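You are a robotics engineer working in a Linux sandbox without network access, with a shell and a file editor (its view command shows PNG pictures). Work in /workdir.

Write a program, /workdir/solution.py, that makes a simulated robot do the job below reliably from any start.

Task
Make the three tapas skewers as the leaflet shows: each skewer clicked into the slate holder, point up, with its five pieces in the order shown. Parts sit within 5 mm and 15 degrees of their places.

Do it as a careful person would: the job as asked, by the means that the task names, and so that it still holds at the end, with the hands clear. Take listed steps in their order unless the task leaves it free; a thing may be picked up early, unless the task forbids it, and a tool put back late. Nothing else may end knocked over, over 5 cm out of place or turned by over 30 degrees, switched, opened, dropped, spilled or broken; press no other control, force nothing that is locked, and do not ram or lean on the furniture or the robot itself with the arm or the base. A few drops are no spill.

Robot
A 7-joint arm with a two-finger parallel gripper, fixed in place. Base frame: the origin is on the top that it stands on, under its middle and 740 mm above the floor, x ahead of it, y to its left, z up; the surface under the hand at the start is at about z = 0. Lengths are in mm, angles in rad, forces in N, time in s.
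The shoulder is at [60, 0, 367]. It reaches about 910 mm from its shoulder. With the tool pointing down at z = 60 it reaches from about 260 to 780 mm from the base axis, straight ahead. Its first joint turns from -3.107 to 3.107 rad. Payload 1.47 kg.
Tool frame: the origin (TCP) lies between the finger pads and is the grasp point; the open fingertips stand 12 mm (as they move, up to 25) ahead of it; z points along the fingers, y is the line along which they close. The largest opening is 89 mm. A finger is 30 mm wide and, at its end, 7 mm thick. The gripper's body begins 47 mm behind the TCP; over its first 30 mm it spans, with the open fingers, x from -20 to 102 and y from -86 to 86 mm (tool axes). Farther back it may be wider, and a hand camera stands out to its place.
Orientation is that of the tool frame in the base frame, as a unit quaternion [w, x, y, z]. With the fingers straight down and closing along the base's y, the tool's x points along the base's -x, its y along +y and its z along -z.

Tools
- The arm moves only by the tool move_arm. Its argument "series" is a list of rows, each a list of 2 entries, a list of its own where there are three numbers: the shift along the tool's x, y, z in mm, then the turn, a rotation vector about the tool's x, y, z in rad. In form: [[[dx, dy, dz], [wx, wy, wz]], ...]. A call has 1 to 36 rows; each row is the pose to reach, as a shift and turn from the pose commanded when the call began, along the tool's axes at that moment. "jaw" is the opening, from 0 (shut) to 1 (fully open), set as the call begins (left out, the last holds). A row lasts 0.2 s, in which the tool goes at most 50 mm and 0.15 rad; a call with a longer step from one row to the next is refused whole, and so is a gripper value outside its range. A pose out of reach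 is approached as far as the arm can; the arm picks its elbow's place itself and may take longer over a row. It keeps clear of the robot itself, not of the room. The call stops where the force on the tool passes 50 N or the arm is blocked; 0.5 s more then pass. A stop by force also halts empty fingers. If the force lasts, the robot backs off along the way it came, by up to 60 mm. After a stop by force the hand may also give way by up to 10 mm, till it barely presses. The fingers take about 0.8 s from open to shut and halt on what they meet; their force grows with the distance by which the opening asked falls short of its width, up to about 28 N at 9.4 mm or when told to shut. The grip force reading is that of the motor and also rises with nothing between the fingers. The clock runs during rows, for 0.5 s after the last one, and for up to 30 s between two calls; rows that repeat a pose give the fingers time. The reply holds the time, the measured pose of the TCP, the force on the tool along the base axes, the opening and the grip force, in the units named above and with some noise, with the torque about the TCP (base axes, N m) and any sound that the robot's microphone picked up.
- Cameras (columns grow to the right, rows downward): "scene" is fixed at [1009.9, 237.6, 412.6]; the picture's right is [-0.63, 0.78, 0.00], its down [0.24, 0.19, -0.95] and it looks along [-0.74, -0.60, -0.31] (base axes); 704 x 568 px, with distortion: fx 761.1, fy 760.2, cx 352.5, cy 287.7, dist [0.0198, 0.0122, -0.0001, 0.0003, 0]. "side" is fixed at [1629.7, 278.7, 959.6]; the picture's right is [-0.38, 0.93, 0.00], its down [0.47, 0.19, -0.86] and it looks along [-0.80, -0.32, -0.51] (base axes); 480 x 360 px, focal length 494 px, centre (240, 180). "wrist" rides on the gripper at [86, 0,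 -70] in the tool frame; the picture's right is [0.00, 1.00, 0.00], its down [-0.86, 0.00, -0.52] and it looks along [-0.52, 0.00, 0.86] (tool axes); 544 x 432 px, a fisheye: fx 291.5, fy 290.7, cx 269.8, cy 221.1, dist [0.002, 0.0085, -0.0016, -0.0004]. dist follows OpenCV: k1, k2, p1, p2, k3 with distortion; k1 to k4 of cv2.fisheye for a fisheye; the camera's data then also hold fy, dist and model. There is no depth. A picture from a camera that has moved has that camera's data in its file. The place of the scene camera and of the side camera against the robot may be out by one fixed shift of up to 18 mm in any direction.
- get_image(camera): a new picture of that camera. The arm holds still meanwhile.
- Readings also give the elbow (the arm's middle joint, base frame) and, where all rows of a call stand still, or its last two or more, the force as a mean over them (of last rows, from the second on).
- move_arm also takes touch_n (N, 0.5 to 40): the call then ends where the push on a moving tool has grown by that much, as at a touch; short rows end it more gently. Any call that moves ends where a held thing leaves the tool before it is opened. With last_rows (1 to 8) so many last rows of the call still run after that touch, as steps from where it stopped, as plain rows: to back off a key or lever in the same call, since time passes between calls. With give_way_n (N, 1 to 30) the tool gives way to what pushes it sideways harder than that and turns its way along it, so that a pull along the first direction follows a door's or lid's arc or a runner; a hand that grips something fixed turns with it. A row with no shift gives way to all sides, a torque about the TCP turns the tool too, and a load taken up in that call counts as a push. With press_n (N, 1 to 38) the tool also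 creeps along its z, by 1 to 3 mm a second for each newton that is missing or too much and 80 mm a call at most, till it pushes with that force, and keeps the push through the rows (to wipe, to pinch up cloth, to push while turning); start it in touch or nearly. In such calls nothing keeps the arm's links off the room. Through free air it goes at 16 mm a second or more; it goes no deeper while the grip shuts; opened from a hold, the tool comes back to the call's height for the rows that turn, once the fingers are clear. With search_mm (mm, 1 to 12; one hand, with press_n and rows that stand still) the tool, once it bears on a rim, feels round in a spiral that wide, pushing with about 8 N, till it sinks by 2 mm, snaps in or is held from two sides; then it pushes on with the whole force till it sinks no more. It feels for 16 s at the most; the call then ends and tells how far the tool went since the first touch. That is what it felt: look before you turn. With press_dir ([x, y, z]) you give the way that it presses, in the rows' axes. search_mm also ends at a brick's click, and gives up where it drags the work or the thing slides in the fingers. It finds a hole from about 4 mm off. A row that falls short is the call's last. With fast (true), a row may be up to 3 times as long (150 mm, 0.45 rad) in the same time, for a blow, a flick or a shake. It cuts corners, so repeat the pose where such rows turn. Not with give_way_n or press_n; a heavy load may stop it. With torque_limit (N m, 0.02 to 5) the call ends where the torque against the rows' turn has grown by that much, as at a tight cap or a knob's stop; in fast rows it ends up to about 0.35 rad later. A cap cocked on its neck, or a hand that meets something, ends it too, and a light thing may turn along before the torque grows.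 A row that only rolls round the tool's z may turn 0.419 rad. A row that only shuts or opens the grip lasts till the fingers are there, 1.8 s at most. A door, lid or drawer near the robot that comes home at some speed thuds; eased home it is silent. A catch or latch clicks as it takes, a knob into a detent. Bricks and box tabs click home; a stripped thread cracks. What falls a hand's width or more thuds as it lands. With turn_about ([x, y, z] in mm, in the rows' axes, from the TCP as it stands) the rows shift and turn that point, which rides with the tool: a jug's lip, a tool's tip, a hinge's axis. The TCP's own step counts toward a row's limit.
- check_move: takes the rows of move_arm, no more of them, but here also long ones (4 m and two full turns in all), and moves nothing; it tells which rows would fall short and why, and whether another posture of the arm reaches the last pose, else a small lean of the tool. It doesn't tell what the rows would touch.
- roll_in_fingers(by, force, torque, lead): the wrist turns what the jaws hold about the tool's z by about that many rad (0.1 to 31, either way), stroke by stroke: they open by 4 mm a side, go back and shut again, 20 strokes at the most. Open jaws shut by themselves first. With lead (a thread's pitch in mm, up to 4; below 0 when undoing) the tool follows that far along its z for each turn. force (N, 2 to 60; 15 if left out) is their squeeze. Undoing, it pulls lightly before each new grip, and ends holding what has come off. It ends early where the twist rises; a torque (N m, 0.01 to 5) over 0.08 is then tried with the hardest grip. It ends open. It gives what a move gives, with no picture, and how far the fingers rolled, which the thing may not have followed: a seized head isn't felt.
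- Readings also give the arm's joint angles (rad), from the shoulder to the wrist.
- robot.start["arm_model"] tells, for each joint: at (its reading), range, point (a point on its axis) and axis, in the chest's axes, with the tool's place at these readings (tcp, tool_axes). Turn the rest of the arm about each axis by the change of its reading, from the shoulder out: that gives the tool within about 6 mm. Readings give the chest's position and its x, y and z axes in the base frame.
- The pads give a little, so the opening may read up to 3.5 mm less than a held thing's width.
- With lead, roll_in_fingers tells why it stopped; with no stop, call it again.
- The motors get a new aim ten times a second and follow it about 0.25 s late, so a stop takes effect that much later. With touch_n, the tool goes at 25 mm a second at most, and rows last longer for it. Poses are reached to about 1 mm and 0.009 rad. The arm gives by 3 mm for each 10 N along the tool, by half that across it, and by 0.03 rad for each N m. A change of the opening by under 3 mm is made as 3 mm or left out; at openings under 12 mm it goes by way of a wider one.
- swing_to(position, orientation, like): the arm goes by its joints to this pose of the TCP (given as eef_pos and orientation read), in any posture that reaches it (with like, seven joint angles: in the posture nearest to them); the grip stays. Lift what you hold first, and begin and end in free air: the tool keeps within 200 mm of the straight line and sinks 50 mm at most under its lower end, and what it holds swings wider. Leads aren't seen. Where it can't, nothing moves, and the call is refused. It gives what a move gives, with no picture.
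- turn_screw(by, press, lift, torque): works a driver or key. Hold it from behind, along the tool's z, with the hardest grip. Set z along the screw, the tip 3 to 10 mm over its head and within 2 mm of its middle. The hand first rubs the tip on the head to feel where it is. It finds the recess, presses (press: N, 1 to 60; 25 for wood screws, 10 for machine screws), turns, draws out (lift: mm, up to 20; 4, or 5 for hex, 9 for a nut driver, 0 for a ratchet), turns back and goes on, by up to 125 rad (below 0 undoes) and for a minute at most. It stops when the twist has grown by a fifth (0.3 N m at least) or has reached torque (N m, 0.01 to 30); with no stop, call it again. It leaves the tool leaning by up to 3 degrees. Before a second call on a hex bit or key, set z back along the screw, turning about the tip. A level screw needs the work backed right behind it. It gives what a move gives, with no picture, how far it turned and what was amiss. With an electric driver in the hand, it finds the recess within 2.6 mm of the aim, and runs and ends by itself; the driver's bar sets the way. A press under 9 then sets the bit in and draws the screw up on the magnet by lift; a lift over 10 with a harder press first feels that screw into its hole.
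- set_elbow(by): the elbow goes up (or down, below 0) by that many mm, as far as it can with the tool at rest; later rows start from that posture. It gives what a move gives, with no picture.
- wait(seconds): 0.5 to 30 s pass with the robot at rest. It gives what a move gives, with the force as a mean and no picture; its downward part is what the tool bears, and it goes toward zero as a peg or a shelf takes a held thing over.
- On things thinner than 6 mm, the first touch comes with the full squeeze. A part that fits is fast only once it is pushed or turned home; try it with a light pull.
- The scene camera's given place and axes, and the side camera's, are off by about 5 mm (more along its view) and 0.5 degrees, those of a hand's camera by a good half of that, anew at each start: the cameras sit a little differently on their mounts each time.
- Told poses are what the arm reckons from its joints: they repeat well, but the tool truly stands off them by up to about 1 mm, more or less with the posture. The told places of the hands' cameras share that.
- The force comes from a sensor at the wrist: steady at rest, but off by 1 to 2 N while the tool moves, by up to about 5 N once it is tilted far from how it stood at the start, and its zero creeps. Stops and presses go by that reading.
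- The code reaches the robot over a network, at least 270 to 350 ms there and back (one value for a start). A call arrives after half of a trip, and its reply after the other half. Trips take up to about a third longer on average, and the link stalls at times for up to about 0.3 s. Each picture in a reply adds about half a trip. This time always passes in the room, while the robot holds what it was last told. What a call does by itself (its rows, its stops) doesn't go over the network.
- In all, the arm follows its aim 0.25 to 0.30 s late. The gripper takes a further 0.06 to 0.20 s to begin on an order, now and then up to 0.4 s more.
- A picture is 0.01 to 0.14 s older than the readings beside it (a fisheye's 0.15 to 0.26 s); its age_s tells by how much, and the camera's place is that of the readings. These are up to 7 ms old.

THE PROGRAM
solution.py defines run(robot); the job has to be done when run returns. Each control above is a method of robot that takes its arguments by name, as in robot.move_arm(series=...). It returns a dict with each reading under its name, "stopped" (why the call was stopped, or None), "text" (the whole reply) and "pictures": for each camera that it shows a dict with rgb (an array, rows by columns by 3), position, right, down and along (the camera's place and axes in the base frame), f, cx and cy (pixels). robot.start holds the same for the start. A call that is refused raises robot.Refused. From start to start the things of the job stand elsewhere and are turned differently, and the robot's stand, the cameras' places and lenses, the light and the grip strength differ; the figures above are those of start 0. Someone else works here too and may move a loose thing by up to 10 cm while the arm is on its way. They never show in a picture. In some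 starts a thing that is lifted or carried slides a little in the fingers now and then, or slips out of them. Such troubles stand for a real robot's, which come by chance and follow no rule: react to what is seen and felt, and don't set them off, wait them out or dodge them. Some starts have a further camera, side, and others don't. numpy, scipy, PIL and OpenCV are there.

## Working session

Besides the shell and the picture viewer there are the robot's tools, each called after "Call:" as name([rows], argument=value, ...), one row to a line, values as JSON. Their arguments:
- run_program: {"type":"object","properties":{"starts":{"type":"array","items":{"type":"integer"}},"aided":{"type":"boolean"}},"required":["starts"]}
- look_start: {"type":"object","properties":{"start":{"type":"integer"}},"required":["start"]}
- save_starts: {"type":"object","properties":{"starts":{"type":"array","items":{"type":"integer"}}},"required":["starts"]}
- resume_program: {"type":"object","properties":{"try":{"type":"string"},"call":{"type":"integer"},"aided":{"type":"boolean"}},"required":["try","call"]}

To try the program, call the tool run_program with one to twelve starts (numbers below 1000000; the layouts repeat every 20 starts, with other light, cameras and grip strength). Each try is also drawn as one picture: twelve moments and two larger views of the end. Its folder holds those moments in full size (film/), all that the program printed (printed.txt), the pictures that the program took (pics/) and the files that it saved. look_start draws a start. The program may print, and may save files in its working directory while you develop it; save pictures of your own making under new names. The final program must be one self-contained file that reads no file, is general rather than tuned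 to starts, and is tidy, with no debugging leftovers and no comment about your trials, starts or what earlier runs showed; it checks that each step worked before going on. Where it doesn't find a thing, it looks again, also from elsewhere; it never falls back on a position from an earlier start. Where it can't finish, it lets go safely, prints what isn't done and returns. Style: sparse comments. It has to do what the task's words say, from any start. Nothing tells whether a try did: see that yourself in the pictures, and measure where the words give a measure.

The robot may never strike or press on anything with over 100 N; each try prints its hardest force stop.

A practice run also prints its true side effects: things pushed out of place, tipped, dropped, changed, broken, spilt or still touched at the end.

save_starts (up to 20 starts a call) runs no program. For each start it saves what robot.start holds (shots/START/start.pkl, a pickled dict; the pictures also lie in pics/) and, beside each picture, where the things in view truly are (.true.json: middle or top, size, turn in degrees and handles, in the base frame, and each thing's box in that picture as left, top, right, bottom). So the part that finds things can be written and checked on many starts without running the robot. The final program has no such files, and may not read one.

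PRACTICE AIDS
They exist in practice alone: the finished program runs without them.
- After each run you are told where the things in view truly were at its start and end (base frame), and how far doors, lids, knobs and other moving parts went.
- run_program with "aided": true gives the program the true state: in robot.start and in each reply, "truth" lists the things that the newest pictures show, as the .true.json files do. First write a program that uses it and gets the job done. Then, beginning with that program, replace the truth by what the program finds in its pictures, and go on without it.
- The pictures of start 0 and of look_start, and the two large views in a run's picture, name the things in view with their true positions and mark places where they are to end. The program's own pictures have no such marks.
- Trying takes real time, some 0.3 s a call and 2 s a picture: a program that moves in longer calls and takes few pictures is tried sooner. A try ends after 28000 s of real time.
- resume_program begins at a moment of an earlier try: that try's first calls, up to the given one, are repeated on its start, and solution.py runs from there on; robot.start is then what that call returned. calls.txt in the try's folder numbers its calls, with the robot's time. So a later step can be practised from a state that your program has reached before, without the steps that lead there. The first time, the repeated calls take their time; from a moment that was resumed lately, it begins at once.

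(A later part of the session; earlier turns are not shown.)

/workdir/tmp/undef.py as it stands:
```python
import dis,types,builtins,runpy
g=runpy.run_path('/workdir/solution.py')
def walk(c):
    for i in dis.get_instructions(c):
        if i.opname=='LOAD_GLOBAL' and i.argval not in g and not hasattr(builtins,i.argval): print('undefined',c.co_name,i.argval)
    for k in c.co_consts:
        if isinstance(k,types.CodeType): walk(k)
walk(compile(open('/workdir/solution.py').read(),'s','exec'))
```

```bash
cd /workdir && cat build.sh && ./build.sh final && python tmp/undef.py; awk 'length>120' solution.py | wc -l; grep -n '#D\|note(\|tag' solution.py | head; wc -l solution.py; diff solution.py tmp/final_v8.py
```

```text
#!/bin/bash
# build.sh dev|final [extra]
cd /workdir
if [ "$1" = final ]; then cat dev/p[0-9]_*.py | grep -v '#D$' > solution.py
else cat dev/p[0-9]_*.py $2 dev/dbg.py > solution.py; fi
python -m pyflakes solution.py 2>/dev/null; python -c "import ast;ast.parse(open('solution.py').read())"; wc -l solution.py
1497 solution.py
0
1497 solution.py
893c893
<         view.cover(mask, lattice([*PEDESTAL[0][:2], self.table], PEDESTAL[1], 60))
---
>         view.cover(mask, lattice(*PEDESTAL, 60))
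1069c1069
<             pose = self.pose(piece.foot + 4.5 * UP, direction + by, lean, tilt)
---
>             pose = self.pose(piece.foot + 2.5 * UP, direction + by, lean, tilt)
```

```bash
cd /workdir && cp solution.py tmp/final_v9.py && rm -rf tmp/dev_v9 && cp -r dev tmp/dev_v9 && sed -n 1,420p solution.py
```

```text
"""Three tapas skewers: click the skewers into the slate holder, then thread them layer by layer.

The hand leans, camera on top, so that the camera looks down the bore of the held piece
and the skewer passes between the hand's body and the camera.
"""
import itertools
from collections import namedtuple
from functools import cached_property

import cv2
import numpy as np
from scipy.optimize import least_squares
from scipy.spatial.distance import cdist
from scipy.spatial.transform import Rotation

RECIPES = {
    "red": ["gherkin", "onion", "tomato", "black olive", "green olive"],
    "yellow": ["chorizo", "cheese", "green olive", "cheese", "tomato"],
    "white": ["chorizo", "onion", "gherkin", "green olive", "black olive"],
}
ORDERS = list(RECIPES.values())

# end, bore: radii of the flat end and of the hole; bite: how far the jaws close under the width;
# mouth: least edge strength of the hole on a standing piece; colours: see View.tint.
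Shape = namedtuple("Shape", "radius height end bore bite mouth colours")
SHAPES = {
    "green olive": Shape(11.0, 26.0, 5.5, 3.8, 3.6, 0.38, [(-0.11, -0.66, -0.52)]),
    "black olive": Shape(10.0, 22.0, 5.0, 3.8, 3.4, 0.26, [(-0.09, 0.22, -1.7), (-0.1, 0.25, -1.1)]),
    "onion": Shape(11.8, 20.0, 6.3, 3.8, 3.5, 0.3, [(-0.01, 0.03, 0.05)]),
    "tomato": Shape(13.1, 24.0, 5.5, 4.0, 4.8, 0.42, [(1.2, -0.72, -0.65)]),
    "chorizo": Shape(15.0, 12.0, 14.8, 3.4, 2.3, 0.3, [(0.72, -0.45, -0.75)]),
    "gherkin": Shape(12.0, 16.0, 11.8, 3.4, 3.6, 0.36, [(-0.04, -0.41, -0.1), (-0.4, -0.3, -1.2)]),
    "cheese": Shape(10.0, 16.0, 9.9, 2.8, 2.2, 0.42, [(0.06, -0.25, 0.05)]),
    "skewer": Shape(6.0, 40.0, 5.9, 1.6, 12.0, 0.0, [(0.27, -0.45, -0.3)]),
}
FOODS, BALLS = [kind for kind in SHAPES if kind != "skewer"], ["onion", "tomato"]
TRAY_BLUE = 0.44
HOLDER_SIZE = np.array([220.0, 90.0, 32.0])
HOLE_PITCH, DOT_OFFSET, DOT_RADIUS = 70.0, 30.0, 6.0
HANDLE_LENGTH, SHAFT_LENGTH, SEAT_DEPTH = 40.0, 122.0, 18.0
TRAY_FLOOR, TRAY_RIM, SOCKET_TOP = 4.0, 10.0, 18.0

ACROSS, UP = np.eye(3)[1:]
FULL_OPENING, FINGERTIP, WRIST_RADIUS, LEAN = 89.0, 25.0, 75.0, 38.0
CRUISE, OVERHEAD = 205.0, 330.0


class Trouble(Exception):
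    pass


def unit(v):
    return v / np.linalg.norm(v, axis=-1, keepdims=True)


def turn(vector):
    return Rotation.from_rotvec(vector).as_matrix()


def angle_between(a, b):
    return Rotation.from_matrix(a.T @ b).magnitude()


def heading(degrees):
    angle = np.radians(degrees)
    return np.stack([np.cos(angle), np.sin(angle), 0 * angle], axis=-1)


def bearing(v):
    return np.degrees(np.arctan2(v[1], v[0]))


def wrap(degrees, period=360.0):
    return (degrees + period / 2) % period - period / 2


def yawed(degrees):
    return turn(np.multiply.outer(np.radians(degrees), UP))


def apart(a, b):
    return np.linalg.norm((a - b)[..., :2], axis=-1)


def attitude(azimuth, lean):
    """Tool axes with the camera toward the azimuth and the body leaning away from it."""
    h, s, c = heading(azimuth), np.sin(np.radians(lean)), np.cos(np.radians(lean))
    x, z = c * h + s * UP, s * h - c * UP
    return np.column_stack([x, np.cross(z, x), z])


def swivel_of(R, facing):
    """The tool's azimuth against the way the arm faces, counted so that the wrist does not pass its stop."""
    return wrap(bearing(np.cross(UP, R[:, 1])) - facing - 40) + 40


def lattice(low, high, step):
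    ticks = [np.linspace(a, b, int(np.ceil((b - a) / step)) + 1) for a, b in zip(low, high)]
    return np.stack(np.meshgrid(*ticks), axis=-1).reshape(-1, len(ticks))


def climb(score, start, spread, count=60, rounds=6):
    """Cross-entropy search for the parameters with the highest score."""
    random = np.random.default_rng(0)
    best, spread = np.array(start, float), np.array(spread, float)
    for _ in range(rounds):
        tries = best + spread * random.standard_normal((count, len(best)))
        tries[0] = best
        values = score(tries)
        best = tries[values.argmax()]
        elite = tries[np.argsort(-values)[:max(count // 8, 5)]]
        spread = 0.25 * spread + 0.6 * np.sqrt(((elite - best) ** 2).mean(axis=0))
    return best, values.max()


def hand_boxes(opening):
    """Corners (low, high) of the hand's parts in the tool frame, for y >= 0; fingers first."""
    w, tip = opening / 2, FINGERTIP - 13 * (opening / FULL_OPENING) ** 3
    return np.array([
        [(-15, w, tip - 42), (15, w + 7, tip)],
        [(-12, w, tip - 60), (12, w + 13, tip - 14)],
        [(-15, w, -50), (15, w + 30, tip - 42)],
        [(-15, w, -90), (15, 53 + 0.74 * w, -32)],
        [(-24, 0, -90), (28, 52, -47)],
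        [(-38, 0, -160), (38, 52, -85)],
        [(-56, 0, -140), (-24, 20, -83)],
        [(-50, 0, -330), (50, 50, -160)],
        [(38, 0, -140), (90, 10, -108)],
        [(74, 0, -108), (113, 16, -66)],
    ], float)


class View:
    """One picture of the hand's fisheye, with the error of its mount taken out."""

    def __init__(self, picture, p, R, opening, mount, white=None):
        self.rgb = picture["rgb"].astype(np.float32)
        self.focal = np.array([picture["f"], picture["fy"]])
        self.centre = np.array([picture["cx"], picture["cy"]])
        self.dist = picture["dist"]
        self.told = (np.array(picture["position"]),
                     np.column_stack([picture["right"], picture["down"], picture["along"]]))
        self.p, self.R, self.opening, self.white = p, R, opening, white
        self.remount(mount)

    def remount(self, mount):
        position, axes = self.told
        self.eye = position + axes @ mount[3:]
        self.axes = axes @ turn(mount[:3])

    def stretch(self, angle):
        a2, k = angle * angle, self.dist
        return 1 + a2 * (k[0] + a2 * (k[1] + a2 * (k[2] + a2 * k[3])))

    def project(self, points):
        q = (points - self.eye) @ self.axes
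        r = np.hypot(q[..., 0], q[..., 1]) + 1e-9
        angle = np.minimum(np.arctan2(r, q[..., 2]), 1.6)
        return q[..., :2] * (angle * self.stretch(angle) / r)[..., None] * self.focal + self.centre

    def on_level(self, point, z):
        """Where the line of sight through the point meets the level z."""
        return self.eye + (point - self.eye) * (z - self.eye[2]) / (point[2] - self.eye[2])

    @cached_property
    def tint(self):
        """Red against green, blue against yellow and brightness: logarithms, nought for the table."""
        r, g, b = cv2.split(np.log(cv2.GaussianBlur(self.rgb, (0, 0), 0.7) / self.white + 0.04))
        return np.dstack([r - g, b - (r + g) / 2, (r + g) / 2]).astype(np.float32)

    @cached_property
    def wood(self):
        return self.tint[..., 0] - self.tint[..., 1]

    @cached_property
    def slopes(self):
        weighted = np.dstack([self.tint[..., :2], np.exp(self.tint[..., 2] / 2) * 1.6])
        return [cv2.Sobel(weighted, -1, *order, scale=1 / 8) for order in ((1, 0), (0, 1))]

    @cached_property
    def free(self):
        """1 where the picture shows the room, 0 on the hand and outside the image circle."""
        mask = np.zeros(self.rgb.shape[:2], np.float32)
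        cv2.circle(mask, self.centre.astype(int), int(1.08 * self.focal[0]), 1, -1)
        for side, (low, high) in itertools.product((1, -1), hand_boxes(self.opening)[:5]):
            self.cover(mask, self.p + (lattice(low, high, 20) * [1, side, 1]) @ self.R.T)
        return mask

    def cover(self, mask, points):
        cv2.fillConvexPoly(mask, cv2.convexHull(self.project(points).round().astype(np.int32)), 0)

    def at(self, image, points):
        return sample(image, self.project(points))


def sample(image, pixels):
    grid = pixels.reshape(len(pixels) if pixels.ndim > 1 else 1, -1, 2).astype(np.float32)
    values = cv2.remap(image, grid[..., 0], grid[..., 1], cv2.INTER_LINEAR)
    return values.reshape(pixels.shape[:-1] + image.shape[2:])


def level_grid(centre, reach, step):
    """Points of a level square round the centre; rows run along y, columns along x."""
    t = np.arange(-reach, reach + step / 2, step)
    x, y = np.meshgrid(t, t)
    return centre + np.dstack([x, y, np.zeros_like(x)])


def ring_mean(image, inner, outer):
    n = int(outer + 1)
    r = np.hypot(*np.mgrid[-n:n + 1, -n:n + 1])
    kernel = np.clip(outer + 0.5 - r, 0, 1) * np.clip(r - inner + 0.5, 0, 1)
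    return cv2.filter2D(image, -1, kernel / kernel.sum())


def peaks(score, least, spacing):
    top = cv2.dilate(score, np.ones((2 * spacing + 1,) * 2, np.uint8))
    found = np.argwhere((score >= top) & (score > least))
    return [tuple(i) for i in found[np.argsort(-score[tuple(found.T)])]]


def unlike(tints, colour):
    """Distance from a colour in units of its usual scatter."""
    noise = 0.04 + 0.03 * colour[2] ** 2
    spread = np.float32([noise + 0.14 * abs(colour[0]), noise + 0.02 + 0.18 * abs(colour[1]), 0.35])
    return np.linalg.norm((tints - np.float32(colour)) / spread, axis=-1)


def resembles(tint, kind):
    return min(unlike(tint, colour) for colour in SHAPES[kind].colours) < 5


class Kinematics:
    def __init__(self, start):
        model, chest = start["arm_model"], np.array(start["chest position"])
        self.at = np.array(model["at"])
        self.low, self.high = np.array(model["range"]).T
        self.points = np.array(model["point"]) + chest
        self.axes = unit(np.array(model["axis"]))
        self.tcp = np.array(model["tcp"]) + chest
        self.tool = Rotation.from_matrix(np.array(model["tool_axes"]).T).as_matrix()
        self.foot = self.points[0] * [1, 1, 0]

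    def forward(self, q):
        R, t, points, axes = np.eye(3), np.zeros(3), [], []
        for point, axis, step in zip(self.points, self.axes, turn(self.axes * (q - self.at)[:, None])):
            points.append(R @ point + t)
            axes.append(R @ axis)
            t = t + R @ (point - step @ point)
            R = R @ step
        return R @ self.tcp + t, R @ self.tool, np.array(points), np.array(axes)

    def margin(self, q):
        """Distance in rad from the joint limits, the stretched or folded elbow and the flat wrist."""
        return min((q - self.low).min(), (self.high - q).min(), q[3] - 0.45, 2.95 - q[3], q[5] - 0.1)

    def posture(self, p, R):
        """An elbow-up posture for the pose, swivelled off the joint limits, and its margin."""
        facing = bearing(p - 200 * R[:, 2] - self.foot)
        roll = np.clip(-np.radians(swivel_of(R, facing)), -2.7, 2.7)
        q = np.array([np.radians(facing), 0.3, 0.0, 2.0, 0.0, 1.0, roll])
        for i in range(30):
            at, tool, points, axes = self.forward(q)
            error = np.append((p - at) / 300, Rotation.from_matrix(R @ tool.T).as_rotvec())
            J = np.vstack([np.cross(axes, at - points).T / 300, axes.T])
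            inverse = J.T @ np.linalg.inv(J @ J.T + 1e-3 * np.eye(6))
            relief = (np.maximum(self.low + 0.4 - q, 0) - np.maximum(q - self.high + 0.4, 0)) * (i < 22)
            step = inverse @ error + 2 * (relief - inverse @ J @ relief)
            q = q + step * min(1.0, 0.4 / (np.abs(step).max() + 1e-9))
        return q, self.margin(q) if np.linalg.norm(error) < 3e-3 else -1.0


def is_slate(view, holder):
    """Whether the supposed holder is dark nearly all over."""
    top = holder.top + lattice((-100, -36, 0), (100, 18, 0), 10) @ yawed(holder.yaw).T
    return np.percentile(view.at(view.rgb, top)[:, 1], 75) < 0.7 * view.at(view.rgb, holder.dots())[2, 1]


def spot_holder(view):
    """The holder, roughly, by its red, yellow and white dots; or None."""
    step = 1.5
    grid = level_grid(np.append(view.eye[:2], HOLDER_SIZE[2]), 450, step)
    top = view.at(view.rgb, grid) + 4
    spot, around = ring_mean(top, -1, 4 / step), ring_mean(top, 9 / step, 13 / step)
    contrast = np.log(spot[..., 0] / around.max(axis=2))
    kinds = {"red": [], "yellow": [], "white": []}
    for i in peaks(contrast, 0.35, 6)[:200]:
        r, g, b = spot[i]
        kind = "red" if r > 1.35 * g else "yellow" if g > 1.5 * b else "white"
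        kinds[kind].append((grid[i], contrast[i]))
    best, best_score = None, 0.0
    for (red, a), (yellow, b) in itertools.product(kinds["red"], kinds["yellow"]):
        if abs(np.linalg.norm(red - yellow) - HOLE_PITCH) < 5:
            for white, c in kinds["white"]:
                if np.linalg.norm(red + white - 2 * yellow) < 6 and min(a, b, c) > best_score:
                    holder = Holder.from_dots(np.array([red, yellow, white]))
                    if is_slate(view, holder):
                        best, best_score = holder, min(a, b, c)
    return best


def dot_place(view, guess):
    """The middle of the dot near the guess, or None if it isn't seen whole."""
    step = 0.33
    grid = level_grid(guess, 15, step)
    red = cv2.GaussianBlur(view.at(view.rgb, grid)[..., 0], (0, 0), 1.0)
    slate, bright = np.percentile(red, [35, 96])
    _, _, stats, centres = cv2.connectedComponentsWithStats((red > (slate + bright) / 2).astype(np.uint8))
    for (x, y, w, h, area), centre in zip(stats[1:], centres[1:]):
        round_enough = np.abs(np.array([w, h, 2 * np.sqrt(area / np.pi)]) * step - 2 * DOT_RADIUS).max() < 1.8
        if round_enough and bright > 1.4 * slate and min(x, y) > 0 and max(x + w, y + h) < len(red):
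            return grid[0, 0] + np.append(centre * step, 0)
    return None


def dot_near(view, guess):
    places = (dot_place(view, guess + shift) for shift in [0, *8 * heading(np.arange(0, 360, 60))])
    return next((place for place in places if place is not None), None)


class Holder:
    """Middle of the slate's top and its yaw; its x runs from the white dot to the red one."""

    def __init__(self, top, yaw):
        self.top, self.yaw = top, yaw

    @classmethod
    def from_dots(cls, dots):
        yaw = bearing(dots[0] - dots[2])
        return cls(dots.mean(axis=0) - DOT_OFFSET * heading(yaw + 90), yaw)

    def place(self, x, y=0.0, z=0.0):
        return self.top + yawed(self.yaw) @ [x, y, z]

    def hole(self, index):
        return self.place((1 - index) * HOLE_PITCH)

    def dots(self):
        return np.array([self.place((1 - index) * HOLE_PITCH, DOT_OFFSET) for index in range(3)])


def finger_offset(views):
    """How far to the side of the tool's axis the middle between the fingers shows."""
    step = 0.1
    y, z = np.meshgrid(np.arange(-700, 701) * step, np.arange(-15, 8, 2.0))
    lines = np.dstack([np.full_like(y, 15), y, z])
    shade = np.mean([np.log(view.at(view.rgb, view.p + lines @ view.R.T)[..., 1] + 10) for view in views], axis=0)
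    match = sum(np.convolve(edges, -edges) for edges in np.gradient(cv2.GaussianBlur(shade, (0, 0), 2), axis=1))
    middle = len(match) // 2
    return (match[middle - 50:middle + 51].argmax() - 50) * step / 2


def calibrate(views, holder):
    """The camera's mount error and the holder, from the dots in views from several sides."""
    seen = [(view, i, dot_near(view, dot)) for view in views for i, dot in enumerate(holder.dots())]
    seen = [(view, i, view.project(place)) for view, i, place in seen if place is not None]
    if len(seen) < 9:
        raise Trouble("the holder's dots are not seen well enough")

    def misfit(x):
        dots = Holder(x[6:9], x[9]).dots()
        for view in views:
            view.remount(x[:6])
        errors = [view.project(dots[i]) - pixel for view, i, pixel in seen]
        priors = [x[:3] / 0.005, x[3:6] / 3.0, [(x[8] - HOLDER_SIZE[2]) / 1.0]]
        return np.concatenate(errors + [0.3 * np.concatenate(priors)])

    fit = least_squares(misfit, np.concatenate([np.zeros(6), holder.top, [holder.yaw]]),
                        x_scale=[0.003] * 3 + [1.0] * 7, loss="soft_l1")
    if np.abs(misfit(fit.x)).max() > 3:
        raise Trouble("the views of the holder disagree")
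    return fit.x[:6] - [0, 0, 0, finger_offset(views), 0, 0], Holder(fit.x[6:9], fit.x[9])


class Pose:
    """The hand by its pinch point (level with the pads' lowest corner), azimuth, lean and sideways tilt."""

    def __init__(self, point, azimuth, lean=LEAN, tilt=0.0):
        self.point, self.angles = np.array(point, float), np.array([azimuth, lean, tilt], float)
        self.azimuth, self.lean = azimuth, lean
        self.R = turn(np.radians(tilt) * heading(azimuth)) @ attitude(azimuth, lean)
        x = -13 * np.clip(lean / LEAN, -1, 1)
        self.p = self.point - self.R @ [x, 0, FINGERTIP] + UP * (np.abs(self.R[2]) @ [15 - abs(x), 7, 0])

    def at(self, z):
        return Pose([*self.point[:2], z], *self.angles)

    def shifted(self, by):
        return Pose(self.point + by, *self.angles)

    def holding(self, spot, point):
        """Shifted so that a spot of the tool lies at the point."""
        return self.shifted(point - self.p - self.R @ spot)

    def toward(self, goal, step):
        by, angles = goal.point - self.point, goal.angles - self.angles
        n = int(np.ceil(max(np.linalg.norm(by) / step, np.linalg.norm(angles) / 7.0, 1e-6)))
        return [Pose(self.point + by * t, *self.angles + angles * t) for t in np.arange(1, n + 1) / n]


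def clearance(poses, opening, cloud):
    """Least gap between the hand and the obstacles; at the fingers a gap counts threefold."""
    boxes = hand_boxes(opening)
    middle, half, weight = boxes.mean(axis=1), np.diff(boxes, axis=1)[:, 0] / 2, np.ones(len(boxes))
    weight[:2] = 3
    least = 50.0
    cloud = cloud[apart(cloud[:, :3], poses[0].p) < 380 + apart(poses[0].p, poses[-1].p)]
    for pose in poses:
        local = (cloud[:, :3] - pose.p) @ pose.R
        local[:, 1] = np.abs(local[:, 1])
        near = (local[:, 1] < 125) & (np.abs(local[:, 0] - 28) < 125) & (local[:, 2] < 55)
        gaps = np.linalg.norm(np.maximum(np.abs(local[near, None] - middle) - half, 0), axis=2) - cloud[near, 3:]
        lowest = pose.p[2] + middle @ pose.R[2] - half @ np.abs(pose.R[2])
        least = min(least, (gaps * weight).min(initial=least), lowest[2:].min() - TRAY_FLOOR)
        if least <= 0:
            break
    return least


def between(start, end):
```

Call:
run_program(starts=[130,131,132,133,134,135,136,137,138,139], aided=false)

```text
start 130: the program ran to its end; ended at 660 s after 328 calls; force stops 0; side effects: none; picture: runs/057_start130/film.png
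truly, at the start (base frame, mm): slate skewer holder middle [175.0, -280.0, 16.0], turned 180.0 degrees; gherkin chunk middle [68.0, -400.0, 8.0], turned -73.0 degrees; pearl onion middle [371.0, -172.0, 14.0], turned 180.0 degrees; cherry tomato middle [1.0, -332.0, 16.0], turned -102.0 degrees; black olive middle [373.0, -235.0, 15.0], turned 180.0 degrees; green olive middle [195.0, -419.0, 13.0], turned 11.0 degrees; chorizo slice middle [-23.0, -245.0, 10.0], turned 180.0 degrees; cheese cube middle [-29.0, -180.0, 12.0], turned 180.0 degrees; green olive middle [445.0, -300.0, 17.0], turned -163.0 degrees; cheese cube middle [-97.0, -180.0, 12.0], turned -163.0 degrees; cherry tomato middle [-90.0, -380.0, 16.0], turned -163.0 degrees; chorizo slice middle [-91.0, -245.0, 10.0], turned -163.0 degrees; pearl onion middle [439.0, -172.0, 14.0], turned -163.0 degrees; gherkin chunk middle [-89.0, -315.0, 12.0], turned -163.0 degrees; green olive middle [509.0, -300.0, 17.0], turned -146.0 degrees; black olive middle [447.0, -235.0, 15.0], turned -163.0 degrees
truly, at the end (base frame, mm): slate skewer holder middle [175.0, -280.0, 16.0], turned 180.0 degrees; gherkin chunk middle [105.0, -281.0, 94.0], turned 34.0 degrees; pearl onion middle [245.0, -281.0, 80.0], turned 179.0 degrees; cherry tomato middle [175.0, -280.0, 136.0], turned -42.0 degrees; black olive middle [105.0, -280.0, 139.0], turned 180.0 degrees; green olive middle [245.0, -279.0, 149.0], turned 129.0 degrees; chorizo slice middle [175.0, -279.0, 60.0], turned -111.0 degrees; cheese cube middle [175.0, -281.0, 74.0], turned 180.0 degrees; green olive middle [175.0, -279.0, 95.0], turned -158.0 degrees; cheese cube middle [175.0, -280.0, 116.0], turned 180.0 degrees; cherry tomato middle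 [245.0, -280.0, 102.0], turned -120.0 degrees; chorizo slice middle [105.0, -280.0, 60.0], turned -81.0 degrees; pearl onion middle [106.0, -280.0, 76.0], turned -158.0 degrees; gherkin chunk middle [246.0, -280.0, 62.0], turned -81.0 degrees; green olive middle [105.0, -280.0, 115.0], turned -148.0 degrees; black olive middle [245.0, -280.0, 125.0], turned -158.0 degrees

start 131: the program ran to its end; ended at 697 s after 346 calls; force stops 0; side effects: none; picture: runs/057_start131/film.png
truly, at the start (base frame, mm): slate skewer holder middle [225.0, -280.0, 16.0], turned -180.0 degrees; gherkin chunk middle [61.0, -343.0, 12.0], turned -44.0 degrees; pearl onion middle [421.0, -172.0, 14.0], turned -180.0 degrees; cherry tomato middle [149.0, -395.0, 12.0], turned -21.0 degrees; black olive middle [423.0, -235.0, 15.0], turned -180.0 degrees; green olive middle [209.0, -408.0, 13.0], turned 73.0 degrees; chorizo slice middle [27.0, -245.0, 10.0], turned 180.0 degrees; cheese cube middle [21.0, -180.0, 12.0], turned 180.0 degrees; green olive middle [495.0, -300.0, 17.0], turned -163.0 degrees; cheese cube middle [-47.0, -180.0, 12.0], turned -163.0 degrees; cherry tomato middle [-40.0, -380.0, 16.0], turned -163.0 degrees; chorizo slice middle [-41.0, -245.0, 10.0], turned -163.0 degrees; pearl onion middle [489.0, -172.0, 14.0], turned -163.0 degrees; gherkin chunk middle [-39.0, -315.0, 12.0], turned -163.0 degrees; green olive middle [559.0, -300.0, 17.0], turned -146.0 degrees; black olive middle [497.0, -235.0, 15.0], turned -163.0 degrees
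truly, at the end (base frame, mm): slate skewer holder middle [225.0, -280.0, 16.0], turned 180.0 degrees; gherkin chunk middle [295.0, -280.0, 62.0], turned 23.0 degrees; pearl onion middle [295.0, -281.0, 80.0], turned -180.0 degrees; cherry tomato middle [225.0, -280.0, 136.0], turned 102.0 degrees; black olive middle [155.0, -280.0, 139.0], turned 180.0 degrees; green olive middle [295.0, -280.0, 149.0], turned -157.0 degrees; chorizo slice middle [155.0, -281.0, 60.0], turned 143.0 degrees; cheese cube middle [225.0, -281.0, 74.0], turned -180.0 degrees; green olive middle [224.0, -280.0, 95.0], turned -158.0 degrees; cheese cube middle [225.0, -281.0, 116.0], turned 180.0 degrees; cherry tomato middle [295.0, -280.0, 102.0], turned -145.0 degrees; chorizo slice middle [225.0, -280.0, 60.0], turned -81.0 degrees; pearl onion middle [156.0, -281.0, 76.0], turned -158.0 degrees; gherkin chunk middle [155.0, -280.0, 94.0], turned -94.0 degrees; green olive middle [155.0, -280.0, 115.0], turned -151.0 degrees; black olive middle [295.0, -279.0, 125.0], turned -157.0 degrees

start 132: the program ran to its end; ended at 729 s after 371 calls; force stops 0; side effects: none; picture: runs/057_start132/film.png
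truly, at the start (base frame, mm): slate skewer holder middle [275.0, -280.0, 16.0], turned 180.0 degrees; gherkin chunk middle [118.0, -318.0, 12.0], turned 8.0 degrees; pearl onion middle [471.0, -172.0, 14.0], turned 180.0 degrees; cherry tomato middle [103.0, -371.0, 16.0], turned 75.0 degrees; black olive middle [473.0, -235.0, 15.0], turned 180.0 degrees; green olive middle [230.0, -403.0, 13.0], turned 116.0 degrees; chorizo slice middle [77.0, -245.0, 10.0], turned 180.0 degrees; cheese cube middle [71.0, -180.0, 12.0], turned 180.0 degrees; green olive middle [545.0, -300.0, 17.0], turned -163.0 degrees; cheese cube middle [3.0, -180.0, 12.0], turned -163.0 degrees; cherry tomato middle [10.0, -380.0, 16.0], turned -163.0 degrees; chorizo slice middle [9.0, -245.0, 10.0], turned -163.0 degrees; pearl onion middle [539.0, -172.0, 14.0], turned -163.0 degrees; gherkin chunk middle [11.0, -315.0, 12.0], turned -163.0 degrees; green olive middle [609.0, -300.0, 17.0], turned -146.0 degrees; black olive middle [547.0, -235.0, 15.0], turned -163.0 degrees
truly, at the end (base frame, mm): slate skewer holder middle [275.0, -280.0, 16.0], turned 180.0 degrees; gherkin chunk middle [205.0, -281.0, 94.0], turned 66.0 degrees; pearl onion middle [345.0, -281.0, 80.0], turned -180.0 degrees; cherry tomato middle [275.0, -280.0, 136.0], turned 122.0 degrees; black olive middle [205.0, -280.0, 139.0], turned 179.0 degrees; green olive middle [345.0, -280.0, 149.0], turned -134.0 degrees; chorizo slice middle [204.0, -281.0, 60.0], turned -70.0 degrees; cheese cube middle [275.0, -280.0, 74.0], turned -180.0 degrees; green olive middle [275.0, -279.0, 95.0], turned -158.0 degrees; cheese cube middle [275.0, -280.0, 116.0], turned 180.0 degrees; cherry tomato middle [345.0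, -279.0, 102.0], turned -158.0 degrees; chorizo slice middle [275.0, -280.0, 60.0], turned -164.0 degrees; pearl onion middle [206.0, -280.0, 76.0], turned -157.0 degrees; gherkin chunk middle [345.0, -280.0, 62.0], turned -81.0 degrees; green olive middle [204.0, -280.0, 115.0], turned -136.0 degrees; black olive middle [345.0, -279.0, 125.0], turned -158.0 degrees
Mishap: the chorizo is gone from its place

start 133: the program ran to its end; ended at 627 s after 318 calls; force stops 0; side effects: none; picture: runs/057_start133/film.png
truly, at the start (base frame, mm): slate skewer holder middle [275.0, -280.0, 16.0], turned 180.0 degrees; gherkin chunk middle [87.0, -300.0, 12.0], turned -160.0 degrees; pearl onion middle [471.0, -172.0, 14.0], turned 180.0 degrees; cherry tomato middle [172.0, -395.0, 12.0], turned 97.0 degrees; black olive middle [473.0, -235.0, 15.0], turned 180.0 degrees; green olive middle [475.0, -300.0, 17.0], turned 180.0 degrees; chorizo slice middle [77.0, -245.0, 10.0], turned 180.0 degrees; cheese cube middle [71.0, -180.0, 12.0], turned 180.0 degrees; green olive middle [545.0, -300.0, 17.0], turned -163.0 degrees; cheese cube middle [3.0, -180.0, 12.0], turned -163.0 degrees; cherry tomato middle [10.0, -380.0, 16.0], turned -163.0 degrees; chorizo slice middle [9.0, -245.0, 10.0], turned -163.0 degrees; pearl onion middle [539.0, -172.0, 14.0], turned -163.0 degrees; gherkin chunk middle [11.0, -315.0, 12.0], turned -163.0 degrees; green olive middle [609.0, -300.0, 17.0], turned -146.0 degrees; black olive middle [547.0, -235.0, 15.0], turned -163.0 degrees
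truly, at the end (base frame, mm): slate skewer holder middle [275.0, -280.0, 16.0], turned 180.0 degrees; gherkin chunk middle [345.0, -279.0, 62.0], turned 180.0 degrees; pearl onion middle [204.0, -281.0, 76.0], turned -179.0 degrees; cherry tomato middle [274.0, -280.0, 136.0], turned -145.0 degrees; black olive middle [344.0, -280.0, 125.0], turned -172.0 degrees; green olive middle [204.0, -280.0, 115.0], turned 180.0 degrees; chorizo slice middle [275.0, -281.0, 60.0], turned -129.0 degrees; cheese cube middle [274.0, -280.0, 74.0], turned 179.0 degrees; green olive middle [274.0, -279.0, 95.0], turned -158.0 degrees; cheese cube middle [275.0, -280.0, 116.0], turned -179.0 degrees; cherry tomato middle [344.0, -279.0, 102.0], turned -158.0 degrees; chorizo slice middle [205.0, -280.0, 60.0], turned -94.0 degrees; pearl onion middle [344.0, -280.0, 80.0], turned -160.0 degrees; gherkin chunk middle [204.0, -280.0, 94.0], turned -111.0 degrees; green olive middle [344.0, -279.0, 149.0], turned -136.0 degrees; black olive middle [205.0, -280.0, 139.0], turned -158.0 degrees

start 134: the program ran to its end; ended at 655 s after 323 calls; force stops 0; side effects: none; picture: runs/057_start134/film.png
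truly, at the start (base frame, mm): slate skewer holder middle [275.0, -280.0, 16.0], turned -180.0 degrees; gherkin chunk middle [56.0, -361.0, 12.0], turned -74.0 degrees; pearl onion middle [471.0, -172.0, 14.0], turned -180.0 degrees; cherry tomato middle [230.0, -391.0, 12.0], turned -163.0 degrees; black olive middle [473.0, -235.0, 15.0], turned -180.0 degrees; green olive middle [284.0, -398.0, 13.0], turned -32.0 degrees; chorizo slice middle [77.0, -245.0, 10.0], turned 180.0 degrees; cheese cube middle [71.0, -180.0, 12.0], turned 180.0 degrees; green olive middle [545.0, -300.0, 17.0], turned -163.0 degrees; cheese cube middle [3.0, -180.0, 12.0], turned -163.0 degrees; cherry tomato middle [10.0, -380.0, 16.0], turned -163.0 degrees; chorizo slice middle [9.0, -245.0, 10.0], turned -163.0 degrees; pearl onion middle [539.0, -172.0, 14.0], turned -163.0 degrees; gherkin chunk middle [11.0, -315.0, 12.0], turned -163.0 degrees; green olive middle [609.0, -300.0, 17.0], turned -146.0 degrees; black olive middle [547.0, -235.0, 15.0], turned -163.0 degrees
truly, at the end (base frame, mm): slate skewer holder middle [275.0, -280.0, 16.0], turned -180.0 degrees; gherkin chunk middle [345.0, -279.0, 62.0], turned -22.0 degrees; pearl onion middle [345.0, -281.0, 80.0], turned 180.0 degrees; cherry tomato middle [274.0, -280.0, 136.0], turned -67.0 degrees; black olive middle [345.0, -280.0, 125.0], turned -180.0 degrees; green olive middle [345.0, -280.0, 149.0], turned -131.0 degrees; chorizo slice middle [275.0, -280.0, 60.0], turned -117.0 degrees; cheese cube middle [274.0, -280.0, 74.0], turned 179.0 degrees; green olive middle [274.0, -280.0, 95.0], turned -157.0 degrees; cheese cube middle [274.0, -281.0, 116.0], turned 180.0 degrees; cherry tomato middle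 [345.0, -279.0, 102.0], turned -158.0 degrees; chorizo slice middle [205.0, -280.0, 60.0], turned -94.0 degrees; pearl onion middle [205.0, -280.0, 76.0], turned -158.0 degrees; gherkin chunk middle [204.0, -280.0, 94.0], turned -111.0 degrees; green olive middle [204.0, -279.0, 115.0], turned -134.0 degrees; black olive middle [205.0, -280.0, 139.0], turned -158.0 degrees

start 135: the program ran to its end; ended at 646 s after 325 calls; force stops 0; side effects: none; picture: runs/057_start135/film.png
truly, at the start (base frame, mm): slate skewer holder middle [325.0, -280.0, 16.0], turned 180.0 degrees; gherkin chunk middle [165.0, -290.0, 12.0], turned -13.0 degrees; pearl onion middle [521.0, -172.0, 14.0], turned 180.0 degrees; cherry tomato middle [167.0, -411.0, 16.0], turned -119.0 degrees; black olive middle [523.0, -235.0, 15.0], turned 180.0 degrees; green olive middle [310.0, -395.0, 13.0], turned 123.0 degrees; chorizo slice middle [127.0, -245.0, 10.0], turned 180.0 degrees; cheese cube middle [121.0, -180.0, 12.0], turned 180.0 degrees; green olive middle [595.0, -300.0, 17.0], turned -163.0 degrees; cheese cube middle [53.0, -180.0, 12.0], turned -163.0 degrees; cherry tomato middle [60.0, -380.0, 16.0], turned -163.0 degrees; chorizo slice middle [59.0, -245.0, 10.0], turned -163.0 degrees; pearl onion middle [589.0, -172.0, 14.0], turned -163.0 degrees; gherkin chunk middle [61.0, -315.0, 12.0], turned -163.0 degrees; green olive middle [659.0, -300.0, 17.0], turned -146.0 degrees; black olive middle [597.0, -235.0, 15.0], turned -163.0 degrees
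truly, at the end (base frame, mm): slate skewer holder middle [325.0, -280.0, 16.0], turned 180.0 degrees; gherkin chunk middle [256.0, -280.0, 94.0], turned 59.0 degrees; pearl onion middle [395.0, -280.0, 80.0], turned -180.0 degrees; cherry tomato middle [325.0, -280.0, 136.0], turned 1.0 degrees; black olive middle [255.0, -280.0, 139.0], turned 180.0 degrees; green olive middle [395.0, -279.0, 149.0], turned 23.0 degrees; chorizo slice middle [324.0, -281.0, 60.0], turned -142.0 degrees; cheese cube middle [326.0, -280.0, 74.0], turned 179.0 degrees; green olive middle [325.0, -279.0, 95.0], turned -158.0 degrees; cheese cube middle [325.0, -280.0, 116.0], turned -179.0 degrees; cherry tomato middle [395.0, -279.0, 102.0], turned -113.0 degrees; chorizo slice middle [255.0, -281.0, 60.0], turned -110.0 degrees; pearl onion middle [254.0, -280.0, 76.0], turned -157.0 degrees; gherkin chunk middle [395.0, -279.0, 62.0], turned 163.0 degrees; green olive middle [255.0, -279.0, 115.0], turned -112.0 degrees; black olive middle [395.0, -280.0, 125.0], turned -158.0 degrees

start 136: the program ran to its end; ended at 652 s after 343 calls; force stops 0; side effects: none; picture: runs/057_start136/film.png
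truly, at the start (base frame, mm): slate skewer holder middle [225.0, -330.0, 16.0], turned 180.0 degrees; gherkin chunk middle [252.0, -442.0, 8.0], turned -96.0 degrees; pearl onion middle [421.0, -222.0, 14.0], turned 180.0 degrees; cherry tomato middle [21.0, -377.0, 16.0], turned -66.0 degrees; black olive middle [423.0, -285.0, 15.0], turned 180.0 degrees; green olive middle [425.0, -350.0, 17.0], turned 180.0 degrees; chorizo slice middle [27.0, -295.0, 10.0], turned 180.0 degrees; cheese cube middle [21.0, -230.0, 12.0], turned 180.0 degrees; green olive middle [495.0, -350.0, 17.0], turned -163.0 degrees; cheese cube middle [-47.0, -230.0, 12.0], turned -163.0 degrees; cherry tomato middle [-40.0, -430.0, 16.0], turned -163.0 degrees; chorizo slice middle [-41.0, -295.0, 10.0], turned -163.0 degrees; pearl onion middle [489.0, -222.0, 14.0], turned -163.0 degrees; gherkin chunk middle [-39.0, -365.0, 12.0], turned -163.0 degrees; green olive middle [559.0, -350.0, 17.0], turned -146.0 degrees; black olive middle [497.0, -285.0, 15.0], turned -163.0 degrees
truly, at the end (base frame, mm): slate skewer holder middle [225.0, -330.0, 16.0], turned 180.0 degrees; gherkin chunk middle [155.0, -330.0, 94.0], turned -8.0 degrees; pearl onion middle [154.0, -330.0, 76.0], turned -180.0 degrees; cherry tomato middle [294.0, -329.0, 102.0], turned -68.0 degrees; black olive middle [294.0, -330.0, 125.0], turned 179.0 degrees; green olive middle [225.0, -329.0, 95.0], turned -180.0 degrees; chorizo slice middle [224.0, -330.0, 60.0], turned -114.0 degrees; cheese cube middle [224.0, -329.0, 116.0], turned -90.0 degrees; green olive middle [154.0, -329.0, 115.0], turned -157.0 degrees; cheese cube middle [224.0, -330.0, 74.0], turned -90.0 degrees; cherry tomato middle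 [224.0, -330.0, 136.0], turned -144.0 degrees; chorizo slice middle [154.0, -330.0, 60.0], turned -94.0 degrees; pearl onion middle [294.0, -330.0, 80.0], turned -158.0 degrees; gherkin chunk middle [295.0, -330.0, 62.0], turned -121.0 degrees; green olive middle [295.0, -329.0, 149.0], turned -137.0 degrees; black olive middle [155.0, -331.0, 139.0], turned -158.0 degrees
Mishap: stopped in row 4: the held thing left the tool

start 137: the program ran to its end; ended at 650 s after 323 calls; force stops 0; side effects: none; picture: runs/057_start137/film.png
truly, at the start (base frame, mm): slate skewer holder middle [325.0, -280.0, 16.0], turned 180.0 degrees; gherkin chunk middle [146.0, -333.0, 12.0], turned -112.0 degrees; pearl onion middle [521.0, -172.0, 14.0], turned 180.0 degrees; cherry tomato middle [256.0, -398.0, 12.0], turned -70.0 degrees; black olive middle [523.0, -235.0, 15.0], turned 180.0 degrees; green olive middle [352.0, -399.0, 13.0], turned 41.0 degrees; chorizo slice middle [127.0, -245.0, 10.0], turned 180.0 degrees; cheese cube middle [121.0, -180.0, 12.0], turned 180.0 degrees; green olive middle [595.0, -300.0, 17.0], turned -163.0 degrees; cheese cube middle [53.0, -180.0, 12.0], turned -163.0 degrees; cherry tomato middle [60.0, -380.0, 16.0], turned -163.0 degrees; chorizo slice middle [59.0, -245.0, 10.0], turned -163.0 degrees; pearl onion middle [589.0, -172.0, 14.0], turned -163.0 degrees; gherkin chunk middle [61.0, -315.0, 12.0], turned -163.0 degrees; green olive middle [659.0, -300.0, 17.0], turned -146.0 degrees; black olive middle [597.0, -235.0, 15.0], turned -163.0 degrees
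truly, at the end (base frame, mm): slate skewer holder middle [325.0, -280.0, 16.0], turned -180.0 degrees; gherkin chunk middle [394.0, -280.0, 62.0], turned -113.0 degrees; pearl onion middle [395.0, -279.0, 80.0], turned 178.0 degrees; cherry tomato middle [324.0, -279.0, 136.0], turned 39.0 degrees; black olive middle [395.0, -280.0, 125.0], turned 180.0 degrees; green olive middle [395.0, -279.0, 149.0], turned -68.0 degrees; chorizo slice middle [324.0, -280.0, 60.0], turned -141.0 degrees; cheese cube middle [325.0, -279.0, 74.0], turned -180.0 degrees; green olive middle [324.0, -279.0, 95.0], turned -157.0 degrees; cheese cube middle [325.0, -279.0, 116.0], turned -180.0 degrees; cherry tomato middle [394.0, -279.0, 102.0], turned -158.0 degrees; chorizo slice middle [255.0, -281.0, 60.0], turned -106.0 degrees; pearl onion middle [255.0, -280.0, 76.0], turned -158.0 degrees; gherkin chunk middle [256.0, -280.0, 94.0], turned 157.0 degrees; green olive middle [255.0, -279.0, 115.0], turned -113.0 degrees; black olive middle [254.0, -279.0, 139.0], turned -158.0 degrees

start 138: the program ran to its end; ended at 704 s after 341 calls; force stops 0; side effects: none; picture: runs/057_start138/film.png
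truly, at the start (base frame, mm): slate skewer holder middle [275.0, -280.0, 16.0], turned 180.0 degrees; gherkin chunk middle [205.0, -400.0, 8.0], turned -90.0 degrees; pearl onion middle [471.0, -172.0, 14.0], turned 180.0 degrees; cherry tomato middle [56.0, -368.0, 16.0], turned 95.0 degrees; black olive middle [473.0, -235.0, 15.0], turned 180.0 degrees; green olive middle [373.0, -396.0, 13.0], turned 34.0 degrees; chorizo slice middle [77.0, -245.0, 10.0], turned 180.0 degrees; cheese cube middle [71.0, -180.0, 12.0], turned 180.0 degrees; green olive middle [545.0, -300.0, 17.0], turned -163.0 degrees; cheese cube middle [3.0, -180.0, 12.0], turned -163.0 degrees; cherry tomato middle [10.0, -380.0, 16.0], turned -163.0 degrees; chorizo slice middle [9.0, -245.0, 10.0], turned -163.0 degrees; pearl onion middle [539.0, -172.0, 14.0], turned -163.0 degrees; gherkin chunk middle [11.0, -315.0, 12.0], turned -163.0 degrees; green olive middle [609.0, -300.0, 17.0], turned -146.0 degrees; black olive middle [547.0, -235.0, 15.0], turned -163.0 degrees
truly, at the end (base frame, mm): slate skewer holder middle [275.0, -280.0, 16.0], turned -180.0 degrees; gherkin chunk middle [204.0, -279.0, 94.0], turned 8.0 degrees; pearl onion middle [205.0, -281.0, 76.0], turned -157.0 degrees; cherry tomato middle [276.0, -280.0, 136.0], turned 123.0 degrees; black olive middle [345.0, -280.0, 125.0], turned 180.0 degrees; green olive middle [344.0, -279.0, 149.0], turned -99.0 degrees; chorizo slice middle [275.0, -280.0, 60.0], turned -116.0 degrees; cheese cube middle [275.0, -280.0, 74.0], turned 180.0 degrees; green olive middle [275.0, -279.0, 95.0], turned -157.0 degrees; cheese cube middle [276.0, -280.0, 116.0], turned -180.0 degrees; cherry tomato middle [345.0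, -280.0, 102.0], turned -113.0 degrees; chorizo slice middle [204.0, -280.0, 60.0], turned -94.0 degrees; pearl onion middle [345.0, -280.0, 80.0], turned -160.0 degrees; gherkin chunk middle [345.0, -279.0, 62.0], turned -81.0 degrees; green olive middle [205.0, -279.0, 115.0], turned -137.0 degrees; black olive middle [205.0, -279.0, 139.0], turned -158.0 degrees
Mishap: the onion is gone from its place

start 139: the program ran to its end; ended at 749 s after 368 calls; force stops 0; side effects: none; picture: runs/057_start139/film.png
truly, at the start (base frame, mm): slate skewer holder middle [275.0, -280.0, 16.0], turned 180.0 degrees; gherkin chunk middle [115.0, -398.0, 12.0], turned -141.0 degrees; pearl onion middle [471.0, -172.0, 14.0], turned 180.0 degrees; cherry tomato middle [180.0, -414.0, 12.0], turned -5.0 degrees; black olive middle [473.0, -235.0, 15.0], turned 180.0 degrees; green olive middle [357.0, -390.0, 13.0], turned -72.0 degrees; chorizo slice middle [77.0, -245.0, 10.0], turned 180.0 degrees; cheese cube middle [71.0, -180.0, 12.0], turned 180.0 degrees; green olive middle [545.0, -300.0, 17.0], turned -163.0 degrees; cheese cube middle [3.0, -180.0, 12.0], turned -163.0 degrees; cherry tomato middle [10.0, -380.0, 16.0], turned -163.0 degrees; chorizo slice middle [9.0, -245.0, 10.0], turned -163.0 degrees; pearl onion middle [539.0, -172.0, 14.0], turned -163.0 degrees; gherkin chunk middle [11.0, -315.0, 12.0], turned -163.0 degrees; green olive middle [609.0, -300.0, 17.0], turned -146.0 degrees; black olive middle [547.0, -235.0, 15.0], turned -163.0 degrees
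truly, at the end (base frame, mm): slate skewer holder middle [275.0, -280.0, 16.0], turned -180.0 degrees; gherkin chunk middle [205.0, -280.0, 94.0], turned -40.0 degrees; pearl onion middle [205.0, -279.0, 76.0], turned -180.0 degrees; cherry tomato middle [275.0, -279.0, 136.0], turned 113.0 degrees; black olive middle [205.0, -280.0, 139.0], turned 180.0 degrees; green olive middle [344.0, -280.0, 149.0], turned -3.0 degrees; chorizo slice middle [275.0, -281.0, 60.0], turned -26.0 degrees; cheese cube middle [274.0, -280.0, 74.0], turned -180.0 degrees; green olive middle [275.0, -279.0, 95.0], turned -157.0 degrees; cheese cube middle [276.0, -280.0, 116.0], turned -180.0 degrees; cherry tomato middle [345.0, -279.0, 102.0], turned -157.0 degrees; chorizo slice middle [204.0, -281.0, 60.0], turned -98.0 degrees; pearl onion middle [344.0, -280.0, 80.0], turned -158.0 degrees; gherkin chunk middle [345.0, -280.0, 62.0], turned -81.0 degrees; green olive middle [206.0, -280.0, 115.0], turned -137.0 degrees; black olive middle [345.0, -279.0, 125.0], turned -158.0 degrees
Mishap: stopped in row 9: the held thing left the tool
Mishap: the onion is gone from its place
```

```bash
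cd /workdir && for s in 130 131 132 133 134 135 136 137 138 139; do echo "== $s"; cat runs/057_start$s/printed.txt; done; ls runs/057_start136 runs/057_start136/film; cat tmp/mo.py; for s in 136 139; do echo == $s; grep -n -i 'left the tool\|thud\|stopped' runs/057_start$s/calls.txt | cut -c1-260 | head -20; done
```

```text
== 130
== 131
== 132
Mishap: the chorizo is gone from its place
== 133
== 134
== 135
== 136
Mishap: stopped in row 4: the held thing left the tool
== 137
== 138
Mishap: the onion is gone from its place
== 139
Mishap: stopped in row 9: the held thing left the tool
Mishap: the onion is gone from its place
runs/057_start136:
calls.txt
film
film.png
pics
printed.txt
solution.py

runs/057_start136/film:
00_0s.png
01_28s.png
02_70s.png
03_100s.png
04_129s.png
05_164s.png
06_206s.png
07_265s.png
08_333s.png
09_437s.png
10_543s.png
11_652s.png
import sys,glob,cv2,numpy as np
# mo.py run cols scale idx...
run,cols,sc=sys.argv[1],int(sys.argv[2]),float(sys.argv[3])
fs=sorted(f for f in glob.glob(f'runs/{run}/pics/*.png') if not f.split('/')[-1].startswith('000'))
idx=[int(a) for a in sys.argv[4:]] or range(len(fs))
ims=[]
for i in idx:
    im=cv2.resize(cv2.imread(fs[i]),(int(544*sc),int(432*sc)),interpolation=cv2.INTER_AREA); cv2.putText(im,str(i),(4,16),0,0.6,(0,255,255),2); ims.append(im)
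while len(ims)%cols: ims.append(ims[0]*0)
cv2.imwrite('tmp/a.png',np.vstack([np.hstack(ims[i:i+cols]) for i in range(0,len(ims),cols)]))
== 136
== 139
```

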